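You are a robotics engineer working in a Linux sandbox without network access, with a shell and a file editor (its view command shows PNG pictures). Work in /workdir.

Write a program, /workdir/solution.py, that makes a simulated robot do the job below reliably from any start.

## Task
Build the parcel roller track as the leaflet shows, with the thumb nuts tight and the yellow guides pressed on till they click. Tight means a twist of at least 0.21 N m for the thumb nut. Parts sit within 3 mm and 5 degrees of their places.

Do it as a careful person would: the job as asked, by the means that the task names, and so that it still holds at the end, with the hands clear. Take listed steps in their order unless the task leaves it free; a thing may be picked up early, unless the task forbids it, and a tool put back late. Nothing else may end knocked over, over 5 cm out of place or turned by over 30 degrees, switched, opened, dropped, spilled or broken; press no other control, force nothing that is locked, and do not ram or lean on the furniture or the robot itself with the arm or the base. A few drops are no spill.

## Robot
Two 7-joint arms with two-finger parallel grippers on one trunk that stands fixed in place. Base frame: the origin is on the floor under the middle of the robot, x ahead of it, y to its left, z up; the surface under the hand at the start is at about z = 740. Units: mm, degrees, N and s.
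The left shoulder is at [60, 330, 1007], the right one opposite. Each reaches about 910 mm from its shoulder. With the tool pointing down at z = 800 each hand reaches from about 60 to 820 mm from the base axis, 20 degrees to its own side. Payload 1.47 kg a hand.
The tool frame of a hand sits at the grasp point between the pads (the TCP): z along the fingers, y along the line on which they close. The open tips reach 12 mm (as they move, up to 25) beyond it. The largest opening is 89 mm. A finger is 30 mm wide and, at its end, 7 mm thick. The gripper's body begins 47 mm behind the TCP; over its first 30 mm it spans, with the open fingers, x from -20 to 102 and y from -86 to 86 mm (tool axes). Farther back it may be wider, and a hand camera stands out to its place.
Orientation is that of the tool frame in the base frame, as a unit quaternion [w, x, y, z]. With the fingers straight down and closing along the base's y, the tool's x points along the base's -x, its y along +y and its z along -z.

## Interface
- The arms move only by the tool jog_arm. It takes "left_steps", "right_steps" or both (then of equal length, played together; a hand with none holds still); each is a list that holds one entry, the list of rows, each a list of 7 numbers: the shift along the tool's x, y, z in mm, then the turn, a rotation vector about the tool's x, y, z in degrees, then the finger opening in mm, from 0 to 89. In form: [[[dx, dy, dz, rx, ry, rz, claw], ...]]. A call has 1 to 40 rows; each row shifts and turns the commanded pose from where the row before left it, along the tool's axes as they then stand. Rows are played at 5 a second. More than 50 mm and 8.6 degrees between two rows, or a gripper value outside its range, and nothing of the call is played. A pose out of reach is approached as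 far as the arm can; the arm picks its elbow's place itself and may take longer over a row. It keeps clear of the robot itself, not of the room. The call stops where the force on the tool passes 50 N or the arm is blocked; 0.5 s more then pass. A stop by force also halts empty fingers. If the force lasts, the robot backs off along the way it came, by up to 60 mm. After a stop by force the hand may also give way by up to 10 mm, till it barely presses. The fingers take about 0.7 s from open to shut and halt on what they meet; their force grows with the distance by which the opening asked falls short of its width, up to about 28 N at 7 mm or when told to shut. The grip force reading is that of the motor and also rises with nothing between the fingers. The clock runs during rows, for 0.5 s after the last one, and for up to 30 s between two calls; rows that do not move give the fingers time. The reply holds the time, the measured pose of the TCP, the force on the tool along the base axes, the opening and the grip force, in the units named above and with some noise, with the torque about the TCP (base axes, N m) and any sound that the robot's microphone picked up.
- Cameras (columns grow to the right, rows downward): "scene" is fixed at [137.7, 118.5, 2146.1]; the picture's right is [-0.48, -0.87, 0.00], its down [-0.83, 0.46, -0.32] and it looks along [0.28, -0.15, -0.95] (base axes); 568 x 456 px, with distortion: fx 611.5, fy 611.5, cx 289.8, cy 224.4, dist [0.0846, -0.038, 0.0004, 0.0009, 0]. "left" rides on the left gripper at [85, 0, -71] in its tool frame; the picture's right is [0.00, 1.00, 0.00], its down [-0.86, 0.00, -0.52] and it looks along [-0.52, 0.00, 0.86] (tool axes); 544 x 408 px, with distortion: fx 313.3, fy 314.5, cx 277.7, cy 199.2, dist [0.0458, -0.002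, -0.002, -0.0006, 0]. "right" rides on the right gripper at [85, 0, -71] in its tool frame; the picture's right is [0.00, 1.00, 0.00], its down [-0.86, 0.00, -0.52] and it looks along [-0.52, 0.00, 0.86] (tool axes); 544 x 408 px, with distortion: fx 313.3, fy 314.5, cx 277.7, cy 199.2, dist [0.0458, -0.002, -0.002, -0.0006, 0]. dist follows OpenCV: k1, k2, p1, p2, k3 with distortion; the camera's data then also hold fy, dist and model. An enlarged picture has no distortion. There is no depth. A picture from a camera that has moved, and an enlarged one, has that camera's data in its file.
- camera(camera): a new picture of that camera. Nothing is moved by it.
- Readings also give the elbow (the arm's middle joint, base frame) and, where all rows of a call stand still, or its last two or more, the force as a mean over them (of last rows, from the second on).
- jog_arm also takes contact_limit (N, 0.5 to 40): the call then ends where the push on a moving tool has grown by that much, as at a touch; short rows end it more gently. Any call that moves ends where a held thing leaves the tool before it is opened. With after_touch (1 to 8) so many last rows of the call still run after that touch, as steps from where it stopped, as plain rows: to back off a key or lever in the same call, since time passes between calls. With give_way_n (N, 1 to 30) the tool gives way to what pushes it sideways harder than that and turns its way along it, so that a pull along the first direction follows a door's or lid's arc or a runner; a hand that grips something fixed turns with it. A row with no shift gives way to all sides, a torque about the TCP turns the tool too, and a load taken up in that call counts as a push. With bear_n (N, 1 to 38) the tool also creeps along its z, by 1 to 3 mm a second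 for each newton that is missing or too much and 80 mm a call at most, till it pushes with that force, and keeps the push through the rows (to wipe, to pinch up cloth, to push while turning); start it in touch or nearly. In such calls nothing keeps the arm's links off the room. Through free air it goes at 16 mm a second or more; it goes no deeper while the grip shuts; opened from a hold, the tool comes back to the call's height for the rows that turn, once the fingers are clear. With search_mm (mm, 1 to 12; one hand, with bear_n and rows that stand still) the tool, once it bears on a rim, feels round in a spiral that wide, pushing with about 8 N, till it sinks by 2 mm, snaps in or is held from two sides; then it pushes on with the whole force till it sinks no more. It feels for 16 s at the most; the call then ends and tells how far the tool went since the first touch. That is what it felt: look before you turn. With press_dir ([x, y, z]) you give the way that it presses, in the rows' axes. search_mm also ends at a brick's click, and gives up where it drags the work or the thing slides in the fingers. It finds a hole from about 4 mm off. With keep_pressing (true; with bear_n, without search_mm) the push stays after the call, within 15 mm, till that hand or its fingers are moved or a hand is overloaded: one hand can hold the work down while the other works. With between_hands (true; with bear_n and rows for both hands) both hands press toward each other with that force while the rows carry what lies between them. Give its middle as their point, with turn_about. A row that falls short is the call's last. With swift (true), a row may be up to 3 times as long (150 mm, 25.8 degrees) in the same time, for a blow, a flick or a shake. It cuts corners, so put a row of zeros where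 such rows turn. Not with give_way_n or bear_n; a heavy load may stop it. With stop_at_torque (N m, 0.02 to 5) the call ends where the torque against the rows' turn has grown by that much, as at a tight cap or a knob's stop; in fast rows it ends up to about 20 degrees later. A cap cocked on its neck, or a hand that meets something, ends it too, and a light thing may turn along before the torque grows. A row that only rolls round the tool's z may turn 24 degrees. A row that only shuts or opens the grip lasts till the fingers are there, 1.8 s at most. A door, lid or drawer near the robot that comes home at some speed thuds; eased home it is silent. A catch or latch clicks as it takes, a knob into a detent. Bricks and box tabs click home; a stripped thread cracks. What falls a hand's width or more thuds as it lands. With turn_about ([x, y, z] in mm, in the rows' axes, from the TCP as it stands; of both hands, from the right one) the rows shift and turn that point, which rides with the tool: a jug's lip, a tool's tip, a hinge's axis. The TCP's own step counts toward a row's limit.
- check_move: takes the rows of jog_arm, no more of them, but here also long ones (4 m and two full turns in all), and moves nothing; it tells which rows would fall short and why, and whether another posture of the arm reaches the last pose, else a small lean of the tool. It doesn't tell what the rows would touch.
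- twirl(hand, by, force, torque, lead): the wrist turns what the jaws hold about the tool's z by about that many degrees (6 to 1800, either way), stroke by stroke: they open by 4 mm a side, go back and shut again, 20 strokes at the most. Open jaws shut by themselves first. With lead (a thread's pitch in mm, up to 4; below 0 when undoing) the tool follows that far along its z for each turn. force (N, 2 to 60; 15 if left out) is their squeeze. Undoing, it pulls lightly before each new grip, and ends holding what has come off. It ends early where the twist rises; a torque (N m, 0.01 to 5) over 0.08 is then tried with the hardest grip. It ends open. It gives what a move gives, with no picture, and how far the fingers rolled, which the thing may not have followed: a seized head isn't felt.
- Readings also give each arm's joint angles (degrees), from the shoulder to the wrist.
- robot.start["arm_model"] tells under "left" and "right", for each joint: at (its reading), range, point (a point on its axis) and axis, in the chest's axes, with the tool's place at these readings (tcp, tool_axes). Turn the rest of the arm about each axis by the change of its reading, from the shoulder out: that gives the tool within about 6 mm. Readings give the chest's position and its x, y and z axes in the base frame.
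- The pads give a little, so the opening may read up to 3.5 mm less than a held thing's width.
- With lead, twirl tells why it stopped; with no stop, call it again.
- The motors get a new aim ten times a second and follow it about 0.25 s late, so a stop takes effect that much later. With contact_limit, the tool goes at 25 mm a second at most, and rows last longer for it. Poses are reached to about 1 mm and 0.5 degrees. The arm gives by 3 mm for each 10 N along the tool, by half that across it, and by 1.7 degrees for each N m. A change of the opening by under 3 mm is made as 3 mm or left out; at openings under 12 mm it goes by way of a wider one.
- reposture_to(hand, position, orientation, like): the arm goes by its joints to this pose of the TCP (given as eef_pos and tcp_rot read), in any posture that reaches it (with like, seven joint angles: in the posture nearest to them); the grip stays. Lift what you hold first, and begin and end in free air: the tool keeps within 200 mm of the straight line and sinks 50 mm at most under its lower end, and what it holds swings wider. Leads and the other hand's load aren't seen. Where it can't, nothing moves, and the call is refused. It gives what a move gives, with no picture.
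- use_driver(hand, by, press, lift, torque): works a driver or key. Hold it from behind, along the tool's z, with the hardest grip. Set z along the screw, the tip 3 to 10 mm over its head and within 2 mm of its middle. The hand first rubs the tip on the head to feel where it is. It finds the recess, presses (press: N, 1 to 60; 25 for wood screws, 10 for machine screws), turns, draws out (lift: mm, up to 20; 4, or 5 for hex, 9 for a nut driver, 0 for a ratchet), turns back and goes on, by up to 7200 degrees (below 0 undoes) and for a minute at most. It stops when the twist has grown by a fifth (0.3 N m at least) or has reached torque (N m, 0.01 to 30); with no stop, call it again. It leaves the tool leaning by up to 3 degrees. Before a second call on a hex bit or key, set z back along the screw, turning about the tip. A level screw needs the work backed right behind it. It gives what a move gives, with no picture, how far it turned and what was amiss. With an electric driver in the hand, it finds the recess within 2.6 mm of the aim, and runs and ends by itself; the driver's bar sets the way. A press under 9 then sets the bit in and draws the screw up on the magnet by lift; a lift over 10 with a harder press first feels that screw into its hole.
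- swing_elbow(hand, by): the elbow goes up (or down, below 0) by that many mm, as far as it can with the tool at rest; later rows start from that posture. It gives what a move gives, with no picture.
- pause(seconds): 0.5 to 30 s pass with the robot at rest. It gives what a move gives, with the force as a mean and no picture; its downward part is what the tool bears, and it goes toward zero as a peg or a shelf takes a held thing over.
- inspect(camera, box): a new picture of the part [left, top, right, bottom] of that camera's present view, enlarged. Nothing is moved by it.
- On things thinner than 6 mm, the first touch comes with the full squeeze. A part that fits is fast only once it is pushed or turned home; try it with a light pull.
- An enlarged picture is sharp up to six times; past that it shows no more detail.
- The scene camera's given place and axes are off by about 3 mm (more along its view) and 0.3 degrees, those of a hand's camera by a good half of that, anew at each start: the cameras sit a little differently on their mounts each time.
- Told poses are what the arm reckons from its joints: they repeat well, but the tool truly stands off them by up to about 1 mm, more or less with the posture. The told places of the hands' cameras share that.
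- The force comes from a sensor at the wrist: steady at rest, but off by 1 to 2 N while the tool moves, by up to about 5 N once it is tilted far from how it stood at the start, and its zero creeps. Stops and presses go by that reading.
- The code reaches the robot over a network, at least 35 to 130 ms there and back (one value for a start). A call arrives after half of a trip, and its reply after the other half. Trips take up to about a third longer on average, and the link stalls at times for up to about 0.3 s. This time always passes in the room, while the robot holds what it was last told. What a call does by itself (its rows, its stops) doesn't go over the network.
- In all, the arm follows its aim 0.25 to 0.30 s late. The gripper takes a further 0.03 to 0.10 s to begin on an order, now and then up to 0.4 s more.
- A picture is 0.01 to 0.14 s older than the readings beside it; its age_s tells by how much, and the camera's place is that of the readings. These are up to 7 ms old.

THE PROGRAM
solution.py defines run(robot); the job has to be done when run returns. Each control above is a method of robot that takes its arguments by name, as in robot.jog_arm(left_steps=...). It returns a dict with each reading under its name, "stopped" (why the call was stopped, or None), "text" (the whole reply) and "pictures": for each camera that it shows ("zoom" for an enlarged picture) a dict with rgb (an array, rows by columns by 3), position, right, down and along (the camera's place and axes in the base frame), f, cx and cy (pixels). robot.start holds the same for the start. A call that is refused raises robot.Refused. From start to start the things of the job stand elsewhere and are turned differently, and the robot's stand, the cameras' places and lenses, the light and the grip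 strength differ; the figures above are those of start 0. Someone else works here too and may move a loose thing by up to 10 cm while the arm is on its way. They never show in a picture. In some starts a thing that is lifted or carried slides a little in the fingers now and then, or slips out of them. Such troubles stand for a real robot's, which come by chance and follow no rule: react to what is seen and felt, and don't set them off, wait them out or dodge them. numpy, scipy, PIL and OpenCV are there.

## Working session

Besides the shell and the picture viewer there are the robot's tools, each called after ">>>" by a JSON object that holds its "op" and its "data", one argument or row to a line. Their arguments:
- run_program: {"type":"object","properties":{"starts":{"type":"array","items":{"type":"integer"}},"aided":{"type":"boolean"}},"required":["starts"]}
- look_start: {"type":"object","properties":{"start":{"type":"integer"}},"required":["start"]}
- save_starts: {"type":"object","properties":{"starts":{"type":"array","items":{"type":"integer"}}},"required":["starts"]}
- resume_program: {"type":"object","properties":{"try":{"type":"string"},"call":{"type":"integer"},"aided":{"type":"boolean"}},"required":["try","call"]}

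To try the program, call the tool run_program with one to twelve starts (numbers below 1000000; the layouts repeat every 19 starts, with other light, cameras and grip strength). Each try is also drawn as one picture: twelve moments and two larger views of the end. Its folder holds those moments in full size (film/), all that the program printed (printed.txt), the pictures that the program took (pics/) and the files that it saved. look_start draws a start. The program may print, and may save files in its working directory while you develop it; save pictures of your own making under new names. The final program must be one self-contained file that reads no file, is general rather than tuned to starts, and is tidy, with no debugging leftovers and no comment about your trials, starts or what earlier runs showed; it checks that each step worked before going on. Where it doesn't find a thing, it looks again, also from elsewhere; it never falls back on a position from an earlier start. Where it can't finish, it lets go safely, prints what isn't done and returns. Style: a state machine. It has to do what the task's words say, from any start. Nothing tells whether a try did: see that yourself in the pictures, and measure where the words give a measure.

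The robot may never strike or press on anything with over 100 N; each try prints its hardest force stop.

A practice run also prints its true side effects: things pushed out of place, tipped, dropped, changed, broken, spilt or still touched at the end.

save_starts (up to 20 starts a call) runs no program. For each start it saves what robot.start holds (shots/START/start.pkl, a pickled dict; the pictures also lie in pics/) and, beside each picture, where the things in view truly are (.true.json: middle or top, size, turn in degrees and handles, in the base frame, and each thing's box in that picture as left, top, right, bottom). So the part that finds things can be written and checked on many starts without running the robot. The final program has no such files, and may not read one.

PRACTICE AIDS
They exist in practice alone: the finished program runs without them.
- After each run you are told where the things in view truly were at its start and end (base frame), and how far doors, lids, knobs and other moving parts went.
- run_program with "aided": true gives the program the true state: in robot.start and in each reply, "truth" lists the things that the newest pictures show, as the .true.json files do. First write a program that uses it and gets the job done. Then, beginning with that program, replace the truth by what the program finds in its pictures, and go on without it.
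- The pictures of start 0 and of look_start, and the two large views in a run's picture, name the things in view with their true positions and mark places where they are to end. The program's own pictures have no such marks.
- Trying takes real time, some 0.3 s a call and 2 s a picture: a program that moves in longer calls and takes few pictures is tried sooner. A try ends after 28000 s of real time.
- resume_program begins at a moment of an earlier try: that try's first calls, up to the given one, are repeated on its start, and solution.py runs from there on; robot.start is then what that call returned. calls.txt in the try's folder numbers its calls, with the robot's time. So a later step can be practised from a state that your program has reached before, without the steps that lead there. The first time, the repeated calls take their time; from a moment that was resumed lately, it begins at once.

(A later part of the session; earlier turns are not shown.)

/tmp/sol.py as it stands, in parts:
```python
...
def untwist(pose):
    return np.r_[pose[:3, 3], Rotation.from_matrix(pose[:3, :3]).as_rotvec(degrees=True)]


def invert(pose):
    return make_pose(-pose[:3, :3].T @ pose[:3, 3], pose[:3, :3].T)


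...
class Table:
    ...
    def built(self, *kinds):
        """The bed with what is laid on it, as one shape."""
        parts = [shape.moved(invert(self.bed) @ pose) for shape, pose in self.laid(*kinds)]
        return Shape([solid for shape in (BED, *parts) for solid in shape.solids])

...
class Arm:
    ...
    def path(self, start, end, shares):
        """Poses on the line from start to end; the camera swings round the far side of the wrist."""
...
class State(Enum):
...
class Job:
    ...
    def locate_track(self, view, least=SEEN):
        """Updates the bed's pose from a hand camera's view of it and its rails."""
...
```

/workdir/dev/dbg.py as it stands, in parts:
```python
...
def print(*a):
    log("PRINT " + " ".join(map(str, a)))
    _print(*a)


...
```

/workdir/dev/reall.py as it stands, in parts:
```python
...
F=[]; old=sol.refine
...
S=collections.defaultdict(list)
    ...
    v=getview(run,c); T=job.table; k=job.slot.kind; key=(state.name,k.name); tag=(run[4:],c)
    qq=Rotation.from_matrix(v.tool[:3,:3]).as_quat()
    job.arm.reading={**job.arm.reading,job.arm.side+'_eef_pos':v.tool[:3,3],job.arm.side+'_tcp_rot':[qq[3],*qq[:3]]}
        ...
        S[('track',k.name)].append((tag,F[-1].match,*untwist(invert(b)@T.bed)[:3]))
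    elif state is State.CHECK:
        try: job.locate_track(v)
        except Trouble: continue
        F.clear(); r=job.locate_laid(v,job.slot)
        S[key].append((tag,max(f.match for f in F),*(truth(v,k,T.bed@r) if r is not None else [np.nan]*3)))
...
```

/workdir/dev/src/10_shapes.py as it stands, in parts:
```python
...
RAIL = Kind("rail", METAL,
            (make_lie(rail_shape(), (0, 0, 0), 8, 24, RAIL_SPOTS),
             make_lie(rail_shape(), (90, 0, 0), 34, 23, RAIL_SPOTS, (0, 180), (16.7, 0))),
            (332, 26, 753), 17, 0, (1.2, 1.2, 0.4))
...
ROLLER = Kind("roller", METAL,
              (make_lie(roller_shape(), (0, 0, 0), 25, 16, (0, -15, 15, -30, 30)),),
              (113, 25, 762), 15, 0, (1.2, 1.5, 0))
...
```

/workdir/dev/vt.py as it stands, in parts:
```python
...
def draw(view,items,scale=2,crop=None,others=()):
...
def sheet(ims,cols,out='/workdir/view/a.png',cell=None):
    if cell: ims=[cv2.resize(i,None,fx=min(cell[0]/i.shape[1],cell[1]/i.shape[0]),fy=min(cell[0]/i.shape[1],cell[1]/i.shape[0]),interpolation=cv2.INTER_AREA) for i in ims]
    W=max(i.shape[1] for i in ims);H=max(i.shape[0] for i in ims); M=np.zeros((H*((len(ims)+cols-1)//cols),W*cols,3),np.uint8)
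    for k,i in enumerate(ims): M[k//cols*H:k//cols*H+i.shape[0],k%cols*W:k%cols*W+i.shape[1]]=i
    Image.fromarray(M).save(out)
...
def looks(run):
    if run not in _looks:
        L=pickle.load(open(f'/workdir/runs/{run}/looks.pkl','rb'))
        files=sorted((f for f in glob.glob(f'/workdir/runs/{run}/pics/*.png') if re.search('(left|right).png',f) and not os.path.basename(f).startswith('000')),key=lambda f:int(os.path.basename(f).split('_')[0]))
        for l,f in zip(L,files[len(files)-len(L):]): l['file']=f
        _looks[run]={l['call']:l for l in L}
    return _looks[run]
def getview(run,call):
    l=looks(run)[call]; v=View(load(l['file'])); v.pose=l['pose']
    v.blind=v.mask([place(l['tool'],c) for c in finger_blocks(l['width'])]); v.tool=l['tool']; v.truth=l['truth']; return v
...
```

```bash
cd /workdir; cat dev/dbg.py dev/vt.py dev/build.sh dev/sum.py dev/lg.sh dev/ed.py
```

```text
# ---- development overlay: logging and snapshots ----
import pickle, time, os, json, traceback, io, warnings
warnings.simplefilter("ignore")
np.set_printoptions(suppress=True, precision=2, linewidth=200)
_LOG = []
_NAMED = {}
for _n, _k in dict(RAIL=RAIL, NUT=NUT, ROLLER=ROLLER, GUIDE=GUIDE, STOP=STOP).items():
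    _NAMED[_n] = _k
    for _i, _l in enumerate(_k.lies):
        _NAMED[f"{_n}.{_i}"] = _l
        _NAMED[f"{_n}.{_i}.shape"] = _l.shape
for _n in "BED ROOM CHOCKS Job Arm Table Slot Part Plan View Shape Solid State Fit".split():
    _NAMED[_n] = globals()[_n]
_IDS = {id(v): k for k, v in _NAMED.items()}


class _Spy:
    def __init__(self, robot):
        self._r, self.start, self.Refused, self.calls, self.clock, self.last = robot, robot.start, robot.Refused, 0, 0.0, robot.start
        self.pics, self.truth = 0, None
    def __getattr__(self, name):
        f = getattr(self._r, name)
        def call(**kw):
            self.calls += 1
            try:
                r = f(**kw)
            except self.Refused as e:
                log(f"   #{self.calls} {name} REFUSED {e}")
                raise
            self.clock, self.last = r.get("clock", self.clock), r
            self.pics += bool(r.get("pictures"))
            if r.get("truth"): self.truth = r["truth"]
            side = "left" if "left_steps" in kw or "left" in (kw.get("hand"), kw.get("camera")) else "right"
            if name == "camera":
                log(f"   #{self.calls} camera {kw['camera']}")
            elif name != "inspect":
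                rows = kw.get(side + "_steps", [[]])[0]
                heard = re.findall(r"heard[^\n]*", r["text"])
                opts = {k: v for k, v in kw.items() if not k.endswith("_steps") and k not in ("like", "orientation", "position", "hand", "camera")}
                log(f"   #{self.calls} t={self.clock:.1f} {name} {side[0]} n={len(rows)} {opts or ''} p={r.get(side+'_eef_pos')} F={r.get(side+'_contact_force')} T={r.get(side+'_wrist_torque')} w={r.get(side+'_width')} {r['stopped'] or ''} {heard or ''}")
            return r
        return call


def log(text):
    with open("log.txt", "a") as f:
        f.write(text + "\n")


def _six(p):
    return np.r_[p[:3, 3], Rotation.from_matrix(p[:3, :3]).as_euler("xyz", degrees=True)].round(1).tolist()


def _dump(obj, path, spy):
    class P(pickle.Pickler):
        def persistent_id(self, o):
            return "robot" if o is spy else _IDS.get(id(o))
    with open(path, "wb") as f:
        P(f).dump(obj)


def _load(path, spy):
    class U(pickle.Unpickler):
        def persistent_load(self, key):
            return spy if key == "robot" else _NAMED[key]
    with open(path, "rb") as f:
        return U(f).load()


def _view_state(self):
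    return {k: (v.astype(np.float16) if k == "rgb" else v) for k, v in self.__dict__.items() if k not in ("edges", "paints")}
def _view_set(self, d):
    self.__dict__.update(d); self.rgb = self.rgb.astype(np.float32)
View.__getstate__, View.__setstate__ = _view_state, _view_set


def _wrap(owner, name, after):
    f = getattr(owner, name) if not isinstance(owner, dict) else owner[name]
    def g(*a, **k):
        r = f(*a, **k)
        try:
            after(r, *a, **k)
        except Exception as e:
            log(f"   (log failed {name}: {e!r})")
        return r
    if isinstance(owner, dict): owner[name] = g
    else: setattr(owner, name, g)


_FITS = []
_wrap(globals(), "refine", lambda r, views, shape, pose, *a, **k: _FITS.append((r, pose)))
_BEST = []
_wrap(globals(), "best_fit", lambda r, *a: _BEST.append(r[1]))
def _m():
    return f"match {_FITS[-1][0].match:.2f}/{_FITS[-1][0].amount:.0f}"
_old_held = Job.locate_held
def _locate_held(self, view, *a, **k):
    before, n = self.held, len(_FITS)
    try:
        return _old_held(self, view, *a, **k)
    finally:
        log(f"  held {[round(f.match, 2) for f, _ in _FITS[n:]] or [0]} change {untwist(invert(before) @ self.held).round(1).tolist()} pose {_six(self.arm.pose @ self.held)}")
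Job.locate_held = _locate_held
_old_track = Job.locate_track
def _locate_track(self, view, *a, **k):
    before = self.table.bed
    try:
        return _old_track(self, view, *a, **k)
    finally:
        log(f"  track {_m()} change {untwist(invert(before) @ self.table.bed).round(2).tolist()} bed {_six(self.table.bed)}")
Job.locate_track = _locate_track
_wrap(Job, "locate_laid", lambda r, self, view, slot, *a, **k: log(f"  laid {slot.kind.name} {_m()} off-home {untwist(invert(slot.home) @ invert(self.table.bed) @ _FITS[-1][0].pose).round(1).tolist()}" + (f" misfit {np.round(self.table.misfit(slot, r), 1)}" if r is not None else " NONE")))
_wrap(globals(), "fit_closely", lambda r, views, part, table: log(f"  closely {r.kind.name} lie {r.kind.lies.index(r.lie)} match {_BEST[-1].match:.2f}/{_BEST[-1].amount:.0f} {_six(r.pose)} from {_six(part.pose)}"))
_wrap(globals(), "find_parts", lambda r, *a: [log(f"  found {p.kind.name} lie {p.kind.lies.index(p.lie)} {_six(p.pose)}") for p in r])
_wrap(globals(), "fit_finger_tips", lambda r, views: log(f"  tips {len(views)} {r.match:.2f} {[round(f.match, 2) for f, _ in _FITS[-9:]]} singly {[round(judge([v], OPEN_FINGER_TIPS, r.pose).match, 2) for v in views]}"))
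_wrap(Arm, "calibrate", lambda r, self: log(f"  calibrate {self.side} {None if self.mount_fix is None else untwist(self.mount_fix).round(2).tolist()}"))
def _plan_log(r, self):
    p = r[0]
    log(f"  plan {r[1].name} " + ("NONE" if p is None else f"{p.arm.side} cost {p.cost:.1f} open {p.opening} tool-in-part {_six(invert(p.held))} grip {_six(p.grip)} goal {_six(p.goal)} slack {p.arm.slack(p.grip):.0f},{p.arm.slack(p.goal @ invert(p.held)):.0f}"))
_wrap(Job, "make_plan", _plan_log)
_LOOKS = []
def _look_log(r, self):
    _LOOKS.append(dict(call=self.robot.calls, pic=self.robot.pics, side=self.side, pose=r.pose, tool=self.pose, width=self.width, truth=self.robot.truth))
_wrap(Arm, "look", _look_log)

_old_step = Job.step
def _step(self, state):
    spy = self.robot
    os.makedirs("snap", exist_ok=True)
    keep = self.scene; self.scene = None
    _dump((self, state, spy.calls, spy.pics), f"snap/{spy.calls:04d}_{state.name}.pkl", spy)
    self.scene = keep
    number = self.table.slots.index(self.slot) + 1 if self.slot else 0
    log(f"{state.name} call {spy.calls} t={spy.clock:.0f} cpu={time.process_time():.0f} slot {number} {self.slot.kind.name if self.slot else ''}")
    troubles = self.troubles
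    r = _old_step(self, state)
    if self.troubles != troubles:
        log(f"!! TROUBLE in {state.name}")
    return r
Job.step = _step
_print = print
def print(*a):
    log("PRINT " + " ".join(map(str, a)))
    _print(*a)


def run(robot):
    spy = _Spy(robot)
    conf = json.load(open("/workdir/dev/conf.json")) if os.path.exists("/workdir/dev/conf.json") else {}
    state, job = State.CALIBRATE, None
    if conf.get("skip_tighten"):
        def _skip(self):
            self.reviewed.add(NUT)
            return self.finish_slot()
        Job.tighten = _skip
    try:
        if conf.get("resume") and robot.start["clock"] > 0:
            job, state, spy.calls, spy.pics = _load(conf["resume"], spy)
            for arm in job.arms:
                arm.reading = robot.start
        else:
            job = Job(spy)
        while state is not State.END:
            if conf.get("until") and job.table and job.table.slots[conf["until"] - 1].done:
                break
            if job.troubles >= conf.get("troubles", 99) or spy.clock > conf.get("clock", 1e9):
                break
            state = job.step(state)
        _print(f"t={spy.clock:.0f} calls={spy.calls} pics={spy.pics} cpu={time.process_time():.0f} troubles={job.troubles} done={''.join('x' if s.done else '.' for s in job.table.slots)} {[(i+1, s.doubt) for i, s in enumerate(job.table.slots) if s.doubt]}")
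    except Exception:
        log(traceback.format_exc())
        _print(traceback.format_exc()[-300:])
    finally:
        pickle.dump(_LOOKS, open("looks.pkl", "wb"))
# helpers for looking at fits while developing
import sys,glob,json,pickle,os
src=''.join(open(f).read()+'\n\n' for f in sorted(glob.glob('/workdir/dev/src/*.py')))
open('/tmp/sol.py','w').write(src); sys.path.insert(0,'/tmp')
from sol import *
from PIL import Image
np.set_printoptions(suppress=True,precision=2,linewidth=200)
BEDS={0:(635,-120),7:(635,-120),16:(635,-120),1:(735,30),2:(685,-70),10:(685,-70),11:(685,-70),18:(685,-70),3:(635,30),4:(635,-70),14:(635,-70),5:(585,-20),6:(685,-120),17:(685,-120),8:(685,-170),15:(685,-170),9:(585,-120),12:(635,-20),13:(685,-20)}
def load(path):
    d=json.load(open(path[:-4]+'.json')); d['rgb']=np.array(Image.open(path).convert('RGB')); return d
def draw(view,items,scale=2,crop=None,others=()):
    im=cv2.resize((255*(view.rgb/255)**0.7).astype(np.uint8),None,fx=scale,fy=scale,interpolation=cv2.INTER_CUBIC)
    im[cv2.resize(view.blind,im.shape[1::-1],interpolation=cv2.INTER_NEAREST)>0,2]=120
    allp=[]
    for shape,pose in items:
        o=view.outline(shape,pose,others)
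        if not len(o.points): continue
        uv=o.pixels(pose); r=o.response(uv[:,None])[:,0]; allp.append(uv)
        for p,q in zip(uv,r):
            cv2.circle(im,tuple(int(v) for v in ((p+.5)*scale-.5)*16),12,(int(255*(1-q)),int(255*q),0),-1,cv2.LINE_AA,4)
    if crop and allp:
        a=np.vstack(allp); lo=np.maximum((a.min(0)-crop)*scale,0).astype(int); hi=((a.max(0)+crop)*scale).astype(int); im=im[lo[1]:hi[1],lo[0]:hi[0]]
    return im
def sheet(ims,cols,out='/workdir/view/a.png',cell=None):
    if cell: ims=[cv2.resize(i,None,fx=min(cell[0]/i.shape[1],cell[1]/i.shape[0]),fy=min(cell[0]/i.shape[1],cell[1]/i.shape[0]),interpolation=cv2.INTER_AREA) for i in ims]
    W=max(i.shape[1] for i in ims);H=max(i.shape[0] for i in ims); M=np.zeros((H*((len(ims)+cols-1)//cols),W*cols,3),np.uint8)
    for k,i in enumerate(ims): M[k//cols*H:k//cols*H+i.shape[0],k%cols*W:k%cols*W+i.shape[1]]=i
    Image.fromarray(M).save(out)
def show(p): return np.r_[p[:3,3],Rotation.from_matrix(p[:3,:3]).as_euler('xyz',degrees=True)]
def unpack(d):
    v=View.__new__(View); v.pose=d['pose'].copy(); v.focus=d['focus']; v.centre=d['centre']; v.dist=d['dist']; v.blind=d['blind']
    v.rgb=cv2.GaussianBlur(d['raw'].astype(np.float32),(0,0),0.7) if 'raw' in d else d['rgb'].astype(np.float32); return v
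def datas(): 
    for f in sorted(glob.glob('/workdir/runs/*/data.pkl')): yield int(f.split('start')[1].split('/')[0]),pickle.load(open(f,'rb'))
def truebed(s): return shift(*BEDS[s%19],756)@turn(z=-90)
KINDS=(RAIL,NUT,ROLLER,GUIDE,STOP)
NM={"rail":"notched rail","thumb nut":"thumb nut","roller":"steel roller","side guide":"side guide","end stop":"end stop"}
import sol as _sol
_NAMED = {}
for _n, _k in dict(RAIL=RAIL, NUT=NUT, ROLLER=ROLLER, GUIDE=GUIDE, STOP=STOP).items():
    _NAMED[_n] = _k
    for _i, _l in enumerate(_k.lies):
        _NAMED[f"{_n}.{_i}"] = _l; _NAMED[f"{_n}.{_i}.shape"] = _l.shape
for _n in "BED ROOM CHOCKS Job Arm Table Slot Part Plan View Shape Solid State Fit".split(): _NAMED[_n] = getattr(_sol,_n)
def _vs(self,d): self.__dict__.update(d); self.rgb=self.rgb.astype(np.float32)
View.__setstate__=_vs
def snap(run,call):
    """the last snapshot made before that call"""
    fs=[f for f in glob.glob(f'/workdir/runs/{run}/snap/*.pkl') if int(os.path.basename(f)[:4])<call]
    order=[f"{int(l.split()[2]):04d}_{l.split()[0]}.pkl" for l in open(f'/workdir/runs/{run}/log.txt') if re.match(r'[A-Z_]+ call',l)]
    f=max(fs,key=lambda f:len(order)-order[::-1].index(os.path.basename(f)))
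    class U(pickle.Unpickler):
        def persistent_load(self,key): return None if key=='robot' else _NAMED[key]
    job,*_=U(open(f,'rb')).load(); return job,State[os.path.basename(f)[5:-4]]
_looks={}
def looks(run):
    if run not in _looks:
        L=pickle.load(open(f'/workdir/runs/{run}/looks.pkl','rb'))
        files=sorted((f for f in glob.glob(f'/workdir/runs/{run}/pics/*.png') if re.search('(left|right).png',f) and not os.path.basename(f).startswith('000')),key=lambda f:int(os.path.basename(f).split('_')[0]))
        for l,f in zip(L,files[len(files)-len(L):]): l['file']=f
        _looks[run]={l['call']:l for l in L}
    return _looks[run]
def getview(run,call):
    l=looks(run)[call]; v=View(load(l['file'])); v.pose=l['pose']
    v.blind=v.mask([place(l['tool'],c) for c in finger_blocks(l['width'])]); v.tool=l['tool']; v.truth=l['truth']; return v
def scenes(run):
    """the stitched scene views of a run, in order"""
    fs=sorted(glob.glob(f'/workdir/runs/{run}/pics/*.png'),key=lambda f:int(os.path.basename(f).split('_')[0])); out=[]
    for i,f in enumerate(fs):
        if f.endswith('scene.png') and len(fs)>i+9 and all(g.endswith('zoom.png') for g in fs[i+1:i+10]): out.append(fs[i:i+10])
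    return out
def scene(run,k,fix=None):
    fs=scenes(run)[k]; v=stitch(load(fs[0]),[load(f) for f in fs[1:]])
    if fix is not None: v.pose=fix@v.pose
    return v
#!/bin/bash
# build.sh [extra files]: joins the sources into solution.py
cd /workdir; python - "$@" <<'P'
import sys,glob
parts=[open(f).read().strip('\n') for f in sorted(glob.glob('dev/src/*.py'))+sys.argv[1:]]
open('solution.py','w').write('\n\n\n'.join(parts)+'\n')
P
python -m py_compile solution.py && wc -l solution.py
import sys,re
# one line per placing: pecks, in-hand, misfit
for run in sys.argv[1:]:
    print(run); line=''; state=''
    for l in open(f'/workdir/runs/{run}/log.txt'):
        m=re.match(r'([A-Z_]+) call (\d+) t=(\d+) cpu=\d+ slot (\d+) (.*)',l)
        if m:
            state=m[1]
            if state=='LOOK':
                print(line); line=f' {m[4]:>2} {m[5][-5:]:5s} #{m[2]} t{m[3]}'
            elif state not in('CHOOSE','APPROACH','GRIP','PLACE','CHECK'): line+=f' {state[:4]}#{m[2]}'
        elif l.startswith('  plan') and state=='APPROACH':
            m=re.search(r'plan (\w+) (\w)\w+ cost (\S+).*tool-in-part \[(.*?)\]',l)
            if m: t=[float(x) for x in m[4].split(',')]; line+=f' {m[2]}({t[0]:.0f},{t[4]:.0f})'
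        elif l.startswith('  closely'): line+=' c'+re.search(r'match (\S+)/',l)[1][1:]
        elif l.startswith('  held'):
            m=re.search(r'held (\[.*?\]) change (\[.*?\])',l); c=eval(m[2]); line+=f' H{max(eval(m[1])):.2f}({c[0]},{c[2]},{c[4]})'.replace('0.','.')
        elif l.startswith('  track') and state!='REVIEW': line+=' T'+re.search(r'match (\S+)/',l)[1][1:]
        elif l.startswith('  laid') and state!='REVIEW':
            m=re.search(r'match (\S+)/.*?(misfit.*|NONE)',l); line+=f' L{m[1][1:]}{re.sub(" +"," ",m[2].replace("misfit ",""))}'
        elif l.startswith('PRINT'): line+=' !!'+l[6:].strip().replace('Trouble in ','')[:50]
        elif 'heard' in l: line+=' '+l[l.index('heard'):].strip()[:20].strip("']")
    print(line)
#!/bin/bash
# lg.sh run from to : log between two call numbers (all) ; lg.sh run : short
if [ -z "$2" ]; then grep -v '^   #\|^  found\|TROUBLE' runs/$1/log.txt | cut -c1-220
else awk -v a=$2 -v b=$3 '{ if ($1 ~ /^#/) c=substr($1,2)+0; if ($2=="call") c=$3+0; if (c>=a && c<=b) print }' runs/$1/log.txt | grep -v '^  found' | sed 's/jog_arm //' | cut -c1-260; fi
import glob
def sub(old,new,count=1):
    hits=[p for p in glob.glob('/workdir/dev/src/*.py')+['/workdir/dev/dbg.py'] if old in open(p).read()]
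    assert len(hits)==1,(hits,old[:80])
    s=open(hits[0]).read(); assert count==0 or s.count(old)==count,(s.count(old),old[:80])
    open(hits[0],'w').write(s.replace(old,new))
def between(start,end,new):
    hits=[p for p in glob.glob('/workdir/dev/src/*.py') if start in open(p).read()]
    assert len(hits)==1,(hits,start)
    s=open(hits[0]).read(); a=s.index(start); b=s.index(end,a+len(start)) if end else len(s)
    open(hits[0],'w').write(s[:a]+new+s[b:])
```

```bash
cd /workdir; python - <<'P'
s=open('dev/reall.py').read()
s=s.replace("    qq=Rotation.from_matrix","    T.track=T.built(RAIL,ROLLER)\n    qq=Rotation.from_matrix")
s=s.replace("    elif state is State.CHECK:\n        try: job.locate_track(v)\n        except Trouble: continue\n","    elif state is State.REVIEW:\n        b=T.bed\n        try: job.locate_track(v)\n        except Trouble: pass\n        S[('trackR',k.name)].append((tag,F[-1].match,*untwist(invert(b)@T.bed)[:3]))\n    elif state is State.CHECK:\n        b=T.bed\n        try: job.locate_track(v)\n        except Trouble: pass\n        S[('trackC',k.name)].append((tag,F[-1].match,*untwist(invert(b)@T.bed)[:3]))\n")
open('dev/reall.py','w').write(s)
P
time python dev/reall.py PLACE,CHECK,REVIEW roller,guide,stop $(cd runs; ls -d 023_*)
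```

```text
CHECK    end stop   n=  6 match [0.31 0.41 0.61] rms [0.66 0.81 0.63] mean [-0.35 -0.22 -0.22] worst ('start20', 468) [ 0.3 -1.2 -1.4 -1. ]
CHECK    roller     n= 42 match [0.47 0.53 0.58] rms [0.47 0.54 0.53] mean [ 0.04 -0.09 -0.21] worst ('start15', 315) [ 0.6 -0.1 -1.3  0.1]
CHECK    side guide n= 22 match [0.61 0.67 0.75] rms [1.07 0.66 0.86] mean [-0.09  0.17  0.57] worst ('start5', 391) [ 0.8 -2.2  0.3  0.3]
PLACE    end stop   n=  6 match [0.52 0.55 0.61] rms [0.59 0.6  0.45] mean [ 0.5   0.03 -0.08] worst ('start5', 505) [ 0.7  0.9  1.  -0. ]
PLACE    roller     n= 44 match [0.45 0.51 0.58] rms [0.57 0.43 0.76] mean [ 0.21 -0.04  0.42] worst ('start20', 312) [ 0.6  0.5 -0.2  2.8]
PLACE    side guide n= 31 match [0.17 0.28 0.39] rms [1.38 1.87 4.96] mean [-0.04  0.6   1.01] worst ('start15', 497) [ 0.2  2.2  9.6 27.1]
track    end stop   n=  6 match [0.48 0.48 0.51] rms [0.44 0.37 0.66] mean [-0.05  0.17  0.49] worst ('start19', 527) [ 0.6 -0.6  0.4  1.1]
track    roller     n= 44 match [0.44 0.48 0.55] rms [0.51 0.41 0.36] mean [0.09 0.04 0.17] worst ('start15', 402) [ 0.5 -1.4  0.6 -0.3]
track    side guide n= 31 match [0.35 0.42 0.48] rms [0.88 0.88 0.46] mean [-0.19 -0.38  0.16] worst ('start23', 363) [ 0.5  1.9 -0.2 -0.5]
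trackC   end stop   n=  6 match [0.52 0.52 0.54] rms [0.2  0.73 0.72] mean [ 0.13 -0.51 -0.53] worst ('start23', 540) [ 0.5  0.3 -1.1 -0.9]
trackC   roller     n= 42 match [0.49 0.55 0.59] rms [0.27 0.31 0.21] mean [ 0.07 -0.04 -0.01] worst ('start19', 309) [ 0.6  0.2 -0.6 -0.3]
trackC   side guide n= 22 match [0.51 0.55 0.61] rms [1.72 0.31 0.38] mean [1.17 0.2  0.21] worst ('start19', 449) [ 0.6  3.5  0.1 -0.1]
trackR   end stop   n=  6 match [0.56 0.57 0.59] rms [0.68 0.34 0.54] mean [ 0.49 -0.12  0.48] worst ('start23', 553) [0.6 0.8 0.5 0.9]
trackR   roller     n=  6 match [0.56 0.56 0.62] rms [0.24 0.28 0.34] mean [ 0.01 -0.07  0.23] worst ('start5', 327) [ 0.6 -0.4  0.3  0.6]
trackR   side guide n=  6 match [0.58 0.59 0.63] rms [0.53 0.77 0.44] mean [-0.14 -0.49  0.3 ] worst ('start23', 514) [ 0.6 -0.7 -1.7  0.6]
real	1m35.458s
user	2m14.506s
sys	0m2.576s
```

```bash
cd /workdir; dev/lg.sh 023_start15 485 502; V=1 python dev/reall.py PLACE guide 023_start15 023_start19 | head -40
```

```text
   #485 t=1094.1 reposture_to r n=0  p=[523.9, -210.2, 959.9] F=[0.5, 0.0, 0.3] T=[-0.02, 0.06, 0.0] w=88.4  
   #486 t=1097.0 r n=7  p=[676.8, -169.4, 967.2] F=[0.3, 0.1, 0.4] T=[-0.03, 0.04, -0.01] w=88.4  
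   #487 camera right
  track match 0.55/321 change [0.28, 0.01, -0.08, -0.0, -0.0, -0.04] bed [685.3, -169.5, 755.9, -0.0, -0.0, -89.9]
SURVEY call 487 t=1097 cpu=78 slot 15 side guide
CHOOSE call 487 t=1097 cpu=79 slot 15 side guide
LOOK call 487 t=1097 cpu=79 slot 15 side guide
  plan PLACE right cost 4.4 open 34 tool-in-part [-75.0, 0.0, 23.0, 180.0, 0.0, 180.0] grip [496.7, -10.7, 782.5, 180.0, 0.0, 90.2] goal [619.2, -169.6, 796.7, -0.0, -0.0, -90.1] slack 175,106
   #488 t=1102.8 r n=9  p=[483.9, -98.7, 915.9] F=[0.4, 0.0, 0.3] T=[-0.03, 0.06, 0.01] w=88.4  
   #489 camera right
  closely side guide lie 0 match 0.62/78 [496.5, -84.9, 759.5, 0.0, 0.0, -89.8] from [496.5, -84.9, 759.5, -0.0, 0.0, -89.8]
APPROACH call 489 t=1103 cpu=80 slot 15 side guide
  plan PLACE right cost 4.4 open 34 tool-in-part [-75.0, 0.0, 23.0, 180.0, 0.0, 180.0] grip [496.2, -9.9, 782.5, 180.0, -0.0, 90.2] goal [619.2, -169.6, 796.7, -0.0, -0.0, -90.1] slack 174,106
   #490 t=1106.4 r n=9  p=[496.3, -9.3, 835.2] F=[0.5, 0.0, 0.1] T=[-0.01, 0.06, 0.01] w=33.6  
   #491 camera right
  closely side guide lie 0 match 0.54/137 [496.3, -84.8, 759.5, 0.0, -0.0, -89.8] from [496.2, -88.6, 759.5, 0.0, 0.0, -89.8]
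GRIP call 491 t=1106 cpu=81 slot 15 side guide
   #492 t=1108.0 r n=3  p=[496.2, -9.5, 799.4] F=[0.2, 0.0, -0.1] T=[-0.03, 0.02, 0.01] w=33.6  
   #493 t=1109.7 r n=5 {'contact_limit': 4.0} p=[496.2, -9.8, 782.5] F=[0.5, 0.2, 0.0] T=[-0.04, 0.06, 0.0] w=33.6  
   #494 t=1111.2 r n=2  p=[496.0, -9.9, 782.6] F=[0.2, 0.2, 0.3] T=[0.05, 0.0, 0.0] w=13.6  
   #495 t=1112.7 r n=4 {'contact_limit': np.float64(7.3)} p=[496.1, -9.3, 794.6] F=[0.3, 0.2, -0.5] T=[0.0, 0.03, 0.0] w=13.6  
PLACE call 495 t=1113 cpu=81 slot 15 side guide
   #496 t=1116.3 r n=14  p=[616.7, -93.2, 836.7] F=[-7.4, 1.1, 6.9] T=[-0.35, 0.52, -0.26] w=14.5  
   #497 camera right
  held [0.23, 0.22] change [0.0, 0.0, 0.0, 0.0, 0.0, 0.0] pose [615.7, -168.2, 814.1, -0.9, -0.4, -90.5]
PRINT Trouble in PLACE: the side guide is not in the fingers as it was
!! TROUBLE in PLACE
SET_DOWN call 497 t=1116 cpu=81 slot 15 side guide
   #498 t=1118.0 r n=4 {'contact_limit': np.float64(13.9)} p=[619.9, -95.4, 845.4] F=[0.5, 0.7, -0.2] T=[-0.12, 0.01, 0.0] w=0.0  
   #499 t=1118.6 r n=8  p=[619.4, -94.8, 845.3] F=[0.2, 0.0, 0.0] T=[-0.04, 0.01, 0.0] w=0.0 stopped in row 1 (right hand): the held thing left the tool; the commanded pose is now the measured one 
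PRINT Trouble in SET_DOWN: the right arm stopped: stopped in row 1 (right hand): the held thing left the tool; the commanded pose is now the measured one
!! TROUBLE in SET_DOWN
RECOVER call 499 t=1119 cpu=81 slot 15 side guide
   #500 t=1119.9 r n=2  p=[619.4, -94.7, 845.4] F=[0.2, 0.2, 0.3] T=[-0.05, 0.02, 0.0] w=6.1  
   #501 t=1123.6 r n=15  p=[502.4, -144.0, 960.5] F=[0.5, 0.3, 0.3] T=[-0.06, 0.06, 0.0] w=88.7  
   #502 t=1126.4 reposture_to r n=0  p=[260.7, -519.5, 999.8] F=[0.5, 0.2, 0.3] T=[-0.05, 0.08, 0.0] w=88.7  
CHECK_BED call 502 t=1126 cpu=81 slot 15 side guide
PLACE    side guide n= 13 match [0.17 0.28 0.36] rms [0.78 2.72 7.59] mean [0.36 0.99 2.11] worst ('start15', 497) [ 0.2  2.2  9.6 27.1]
     ('start15', 434) [0.38 1.11 0.53 0.25]
     ('start15', 465) [ 0.51  0.16  0.69 -0.9 ]
     ('start15', 497) [ 0.17  2.21  9.64 27.14]
     ('start15', 528) [ 0.32  0.38  0.72 -2.01]
     ('start15', 548) [ 0.34 -0.31 -0.7   0.19]
     ('start19', 354) [ 0.49  0.04  0.6  -0.46]
     ('start19', 383) [ 0.32 -0.66  0.26  0.46]
     ('start19', 402) [ 0.39 -0.28  0.15  2.16]
     ('start19', 421) [ 0.3   0.49  0.34 -0.49]
     ('start19', 440) [ 0.36  0.73 -0.1  -0.27]
     ('start19', 459) [0.28 0.14 0.89 0.99]
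     ('start19', 478) [0.39 0.36 0.06 0.36]
     ('start19', 498) [ 0.71  0.38 -0.19  0.  ]
track    side guide n= 13 match [0.41 0.42 0.5 ] rms [0.56 0.8  0.33] mean [ 0.02 -0.4   0.16] worst ('start15', 528) [ 0.5 -0.2 -1.3  0.4]
     ('start15', 434) [0.47 1.25 0.6  0.07]
     ('start15', 465) [ 0.42 -0.44 -1.12  0.17]
     ('start15', 497) [ 0.41 -0.28 -1.22  0.43]
     ('start15', 528) [ 0.46 -0.16 -1.27  0.38]
     ('start15', 548) [ 0.43  0.85 -0.16 -0.48]
     ('start19', 354) [0.56 0.83 0.93 0.54]
     ('start19', 383) [ 0.51 -0.46  0.49  0.34]
     ('start19', 402) [ 0.51 -0.07 -0.74  0.19]
     ('start19', 421) [ 0.5  -0.14 -0.53  0.  ]
     ('start19', 440) [ 0.51 -0.29 -0.91  0.23]
     ('start19', 459) [ 0.52 -0.4  -0.66  0.3 ]
     ('start19', 478) [ 0.51 -0.57 -0.5   0.27]
     ('start19', 498) [ 0.46  0.15 -0.16 -0.36]
```

```bash
cd /workdir; cat > /tmp/v1.py <<'P'
import sys; sys.path.insert(0,'/workdir/dev')
from vt import *
ims=[]
for run,c in (('023_start15',491),('023_start15',497),('023_start15',38),('023_start23',104)):
    L=looks(run); c=max(k for k in L if k<=c)
    v=getview(run,c); ims.append(draw(v,[],1.3)); print(run,c,[(t['name'],t['centre'],t.get('turn')) for t in v.truth if 'guide' in t['name']][:3])
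sheet(ims,2)
P
python /tmp/v1.py; dev/lg.sh 023_start15 30 42; dev/lg.sh 023_start23 98 112
```

```text
023_start15 491 [('side guide', [751.0, -169.0, 796.0], None), ('side guide', [497.0, -85.0, 759.0], None)]
023_start15 497 [('side guide', [751.0, -169.0, 796.0], None), ('side guide', [605.0, -165.0, 787.0], None)]
023_start15 37 [('side guide', [635.0, -525.0, 759.0], None), ('side guide', [657.0, -635.0, 758.0], None)]
023_start23 104 [('side guide', [585.0, -425.0, 759.0], None), ('side guide', [566.0, -543.0, 747.0], None)]
CHECK_BED call 30 t=36 cpu=3 slot 0 
   #31 t=41.0 reposture_to r n=0  p=[524.2, -209.8, 959.7] F=[0.0, -0.1, 0.0] T=[0.01, 0.02, 0.0] w=88.7  
   #32 t=43.0 r n=7  p=[685.9, -168.1, 973.0] F=[-0.1, 0.3, -0.1] T=[-0.05, -0.02, -0.01] w=88.7  
   #33 camera right
  track match 0.55/218 change [0.24, -0.52, 0.01, -0.0, -0.0, -0.2] bed [685.2, -169.6, 756.0, -0.0, -0.0, -90.0]
SURVEY call 33 t=43 cpu=3 slot 0 
CHOOSE call 33 t=43 cpu=10 slot 0 
LOOK call 33 t=43 cpu=10 slot 1 rail
  plan PLACE right cost 2.8 open 28 tool-in-part [-0.0, 0.0, 17.3, 180.0, 0.0, 0.0] grip [635.4, -404.7, 783.3, 180.0, 0.0, 0.1] goal [751.2, -169.5, 773.0, 0.0, 0.0, 90.0] slack 135,6
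   #34 t=54.6 r n=15  p=[635.4, -386.5, 922.9] F=[0.2, 0.3, 0.0] T=[-0.04, 0.04, 0.0] w=88.7  
   #35 camera right
  closely rail lie 0 match 0.49/251 [635.0, -405.3, 766.0, -0.0, -0.0, 0.0] from [635.0, -405.3, 766.0, 0.0, -0.0, 0.0]
APPROACH call 35 t=55 cpu=12 slot 1 rail
  plan PLACE right cost 2.8 open 28 tool-in-part [0.0, -0.0, 17.3, 180.0, 0.0, 0.0] grip [635.0, -405.3, 783.3, 180.0, -0.0, 0.0] goal [751.2, -169.5, 773.0, 0.0, 0.0, 90.0] slack 136,6
   #36 t=60.0 r n=15  p=[635.2, -405.5, 846.9] F=[0.0, 0.2, 0.0] T=[-0.05, 0.0, 0.0] w=27.5  
   #37 camera right
  closely rail lie 0 match 0.50/432 [635.3, -404.6, 766.0, -0.0, 0.0, 0.1] from [635.5, -404.5, 766.0, -0.0, -0.0, 0.1]
GRIP call 37 t=60 cpu=12 slot 1 rail
   #38 t=61.8 r n=3  p=[635.5, -404.3, 812.6] F=[0.1, 0.2, 0.0] T=[-0.03, 0.02, 0.0] w=27.5  
   #39 t=63.6 r n=8 {'contact_limit': 4.0} p=[635.6, -404.5, 800.2] F=[0.3, 0.1, 0.7] T=[-0.03, 0.0, -0.01] w=27.5 stopped in row 6 (right hand): the force on the tool changed by as much as was asked; the commanded pose now lies on the row's line, as far along
PRINT Trouble in GRIP: the fingers met something on their way to the rail
!! TROUBLE in GRIP
RECOVER call 39 t=64 cpu=12 slot 1 rail
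   #40 t=64.8 r n=2  p=[635.5, -404.5, 800.2] F=[0.1, 0.2, 0.2] T=[-0.04, 0.02, 0.0] w=33.6  
   #41 t=67.4 r n=9  p=[536.1, -391.0, 959.5] F=[0.0, 0.2, -0.2] T=[-0.04, 0.02, 0.0] w=88.7  
   #42 t=69.1 reposture_to r n=0  p=[259.8, -519.4, 1000.2] F=[0.0, 0.2, 0.0] T=[-0.03, 0.02, 0.01] w=88.7  
CHECK_BED call 42 t=69 cpu=12 slot 1 rail
   #98 t=242.2 r n=10  p=[700.8, -221.4, 812.3] F=[0.1, 0.5, -0.1] T=[-0.04, -0.01, 0.02] w=30.7  
   #99 t=245.6 r n=10  p=[700.8, -221.0, 812.2] F=[1.0, -0.4, 0.1] T=[0.16, 0.07, 0.33] w=30.7  
   #100 t=246.8 r n=2  p=[700.8, -221.0, 812.2] F=[-0.1, 0.0, 0.2] T=[-0.01, -0.02, 0.0] w=42.2  
CHOOSE call 100 t=247 cpu=22 slot 3 thumb nut
LOOK call 100 t=247 cpu=22 slot 4 thumb nut
  plan PLACE right cost 0.2 open 51 tool-in-part [0.0, 0.0, 29.9, 180.0, 0.0, 0.0] grip [426.0, -71.3, 797.4, 180.0, 0.0, 33.2] goal [569.1, -221.7, 785.4, 0.0, -0.0, 30.1] slack 266,192
   #101 t=251.0 r n=17  p=[416.2, -77.9, 851.5] F=[-0.2, 0.2, -0.1] T=[-0.03, -0.03, 0.0] w=88.8  
   #102 camera right
  closely thumb nut lie 0 match 0.70/51 [426.1, -70.3, 767.5, 0.0, 0.0, -56.5] from [426.1, -70.3, 767.5, 0.0, -0.0, -56.6]
APPROACH call 102 t=251 cpu=24 slot 4 thumb nut
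  plan PLACE right cost 0.2 open 51 tool-in-part [0.0, -0.0, 29.9, 180.0, 0.0, 0.0] grip [426.1, -70.3, 797.4, 180.0, -0.0, 33.5] goal [569.1, -221.7, 785.4, 0.0, -0.0, 30.1] slack 266,192
   #103 t=253.8 r n=2  p=[426.6, -70.9, 850.8] F=[-0.2, -0.3, 0.0] T=[0.03, -0.04, -0.01] w=50.8  
   #104 camera right
  closely thumb nut lie 0 match 0.69/104 [426.0, -70.4, 767.5, 0.0, -0.0, -56.4] from [425.8, -70.5, 767.5, 0.0, -0.0, -56.5]
GRIP call 104 t=254 cpu=24 slot 4 thumb nut
   #105 t=255.2 r n=3  p=[425.9, -70.1, 816.1] F=[-0.3, -0.1, 0.2] T=[0.01, -0.05, 0.0] w=50.8  
   #106 t=256.7 r n=5 {'contact_limit': 4.0} p=[425.7, -70.5, 798.1] F=[-0.5, 0.0, 0.3] T=[0.01, -0.07, 0.0] w=50.8  
   #107 t=258.2 r n=2  p=[425.7, -70.5, 798.1] F=[-0.4, 0.1, 0.3] T=[-0.02, -0.06, 0.0] w=0.0  
   #108 t=259.6 r n=2  p=[425.7, -70.5, 798.1] F=[-0.3, -0.1, 0.2] T=[0.01, -0.04, 0.0] w=50.8  
PRINT Trouble in GRIP: the fingers shut to 0.0 mm on the thumb nut
!! TROUBLE in GRIP
RECOVER call 108 t=260 cpu=24 slot 4 thumb nut
   #109 t=260.8 r n=2  p=[425.7, -70.5, 798.1] F=[-0.4, 0.0, 0.2] T=[0.0, -0.05, 0.0] w=56.8  
   #110 t=263.1 r n=8  p=[451.8, -51.8, 960.9] F=[0.1, 0.5, 0.3] T=[-0.08, 0.01, -0.01] w=88.8  
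   #111 t=265.0 reposture_to r n=0  p=[259.3, -520.1, 1000.4] F=[-0.4, -0.1, 0.1] T=[0.01, -0.06, -0.01] w=88.8  
CHECK_BED call 111 t=265 cpu=24 slot 4 thumb nut
   #112 t=267.7 reposture_to r n=0  p=[496.9, -129.9, 959.7] F=[0.1, 0.1, 0.4] T=[-0.03, 0.02, 0.0] w=88.8  
```

View /workdir/view/a.png

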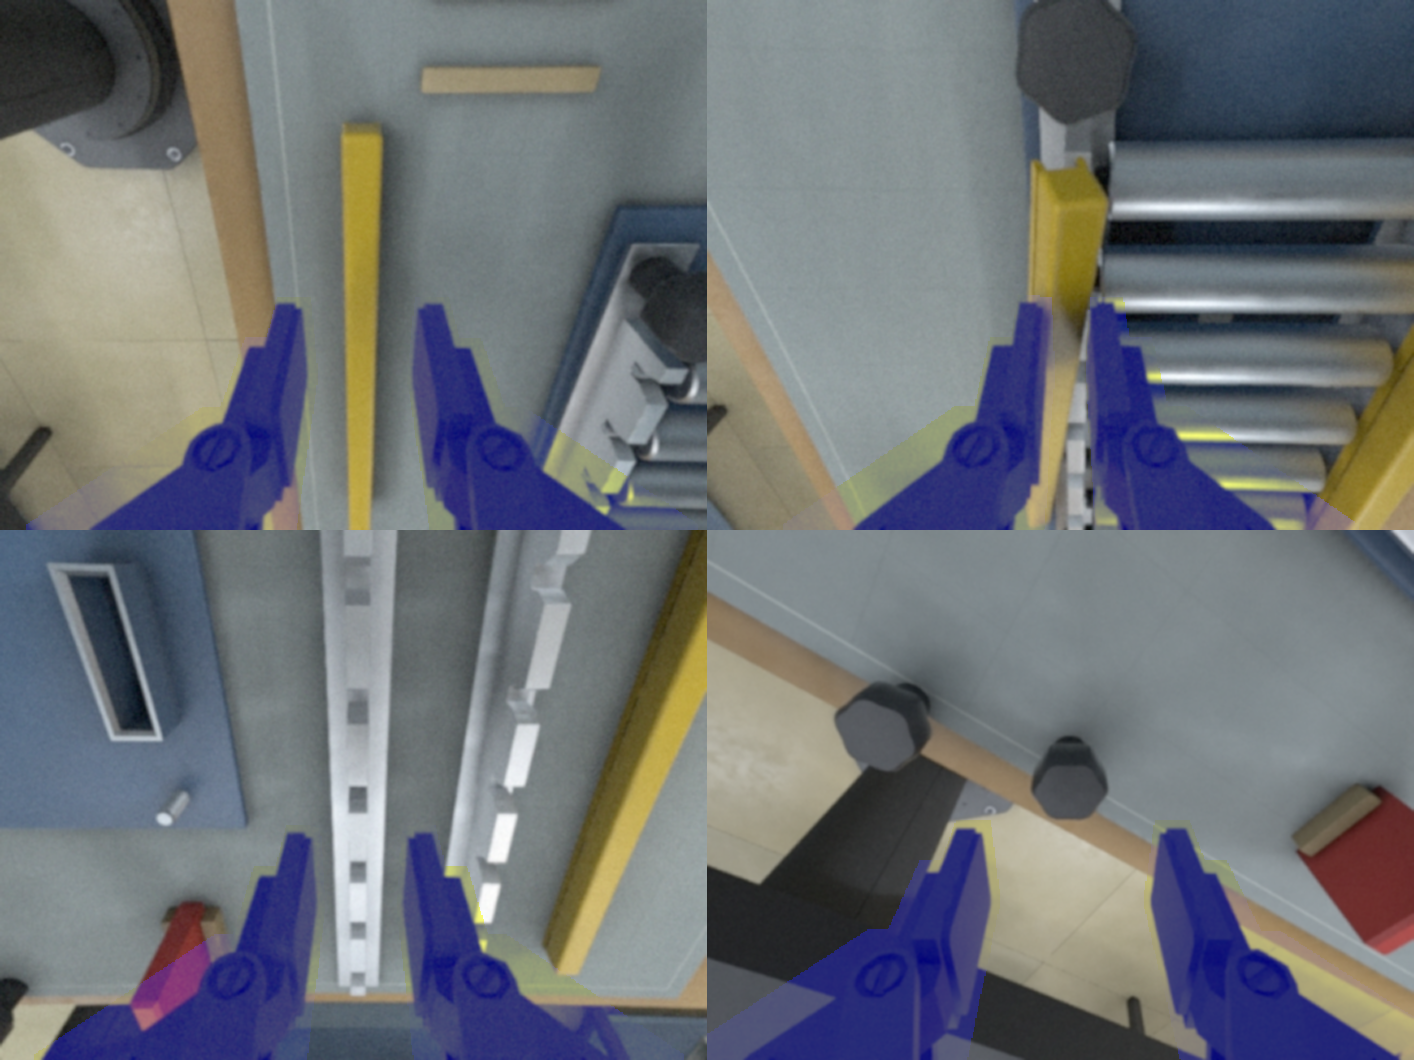

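```bash
cd /workdir; cat > /tmp/v2.py <<'P'
import sys; sys.path.insert(0,'/workdir/dev')
from vt import *
for run,cs,n in (('023_start15',(35,60),'rail'),('023_start23',(100,130),'nut')):
    L=looks(run)
    for c in sorted(L):
        if cs[0]<=c<=cs[1]: print(run,c,[(t['centre'],{k:v for k,v in t.items() if 'turn' in k}) for t in L[c]['truth'] if n in t['name']])
P
python /tmp/v2.py; dev/build.sh dev/dbg.py
```

```text
023_start15 35 [([635.0, -405.0, 766.0], {}), ([635.0, -465.0, 766.0], {})]
023_start15 37 [([635.0, -405.0, 766.0], {}), ([635.0, -465.0, 766.0], {})]
023_start15 45 [([641.0, -375.0, 766.0], {}), ([635.0, -465.0, 766.0], {})]
023_start15 60 [([641.0, -375.0, 766.0], {}), ([635.0, -465.0, 766.0], {})]
023_start23 102 [([513.0, 119.0, 767.0], {}), ([407.0, 1.0, 767.0], {}), ([426.0, -71.0, 767.0], {}), ([701.0, -222.0, 778.0], {})]
023_start23 104 [([513.0, 119.0, 767.0], {}), ([407.0, 1.0, 767.0], {}), ([426.0, -71.0, 767.0], {}), ([701.0, -222.0, 778.0], {})]
023_start23 114 [([513.0, 119.0, 767.0], {}), ([407.0, 1.0, 767.0], {}), ([495.0, -114.0, 767.0], {}), ([701.0, -222.0, 778.0], {})]
023_start23 129 [([513.0, 119.0, 767.0], {}), ([407.0, 1.0, 767.0], {}), ([495.0, -114.0, 767.0], {}), ([701.0, -222.0, 778.0], {})]
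2203 solution.py
```

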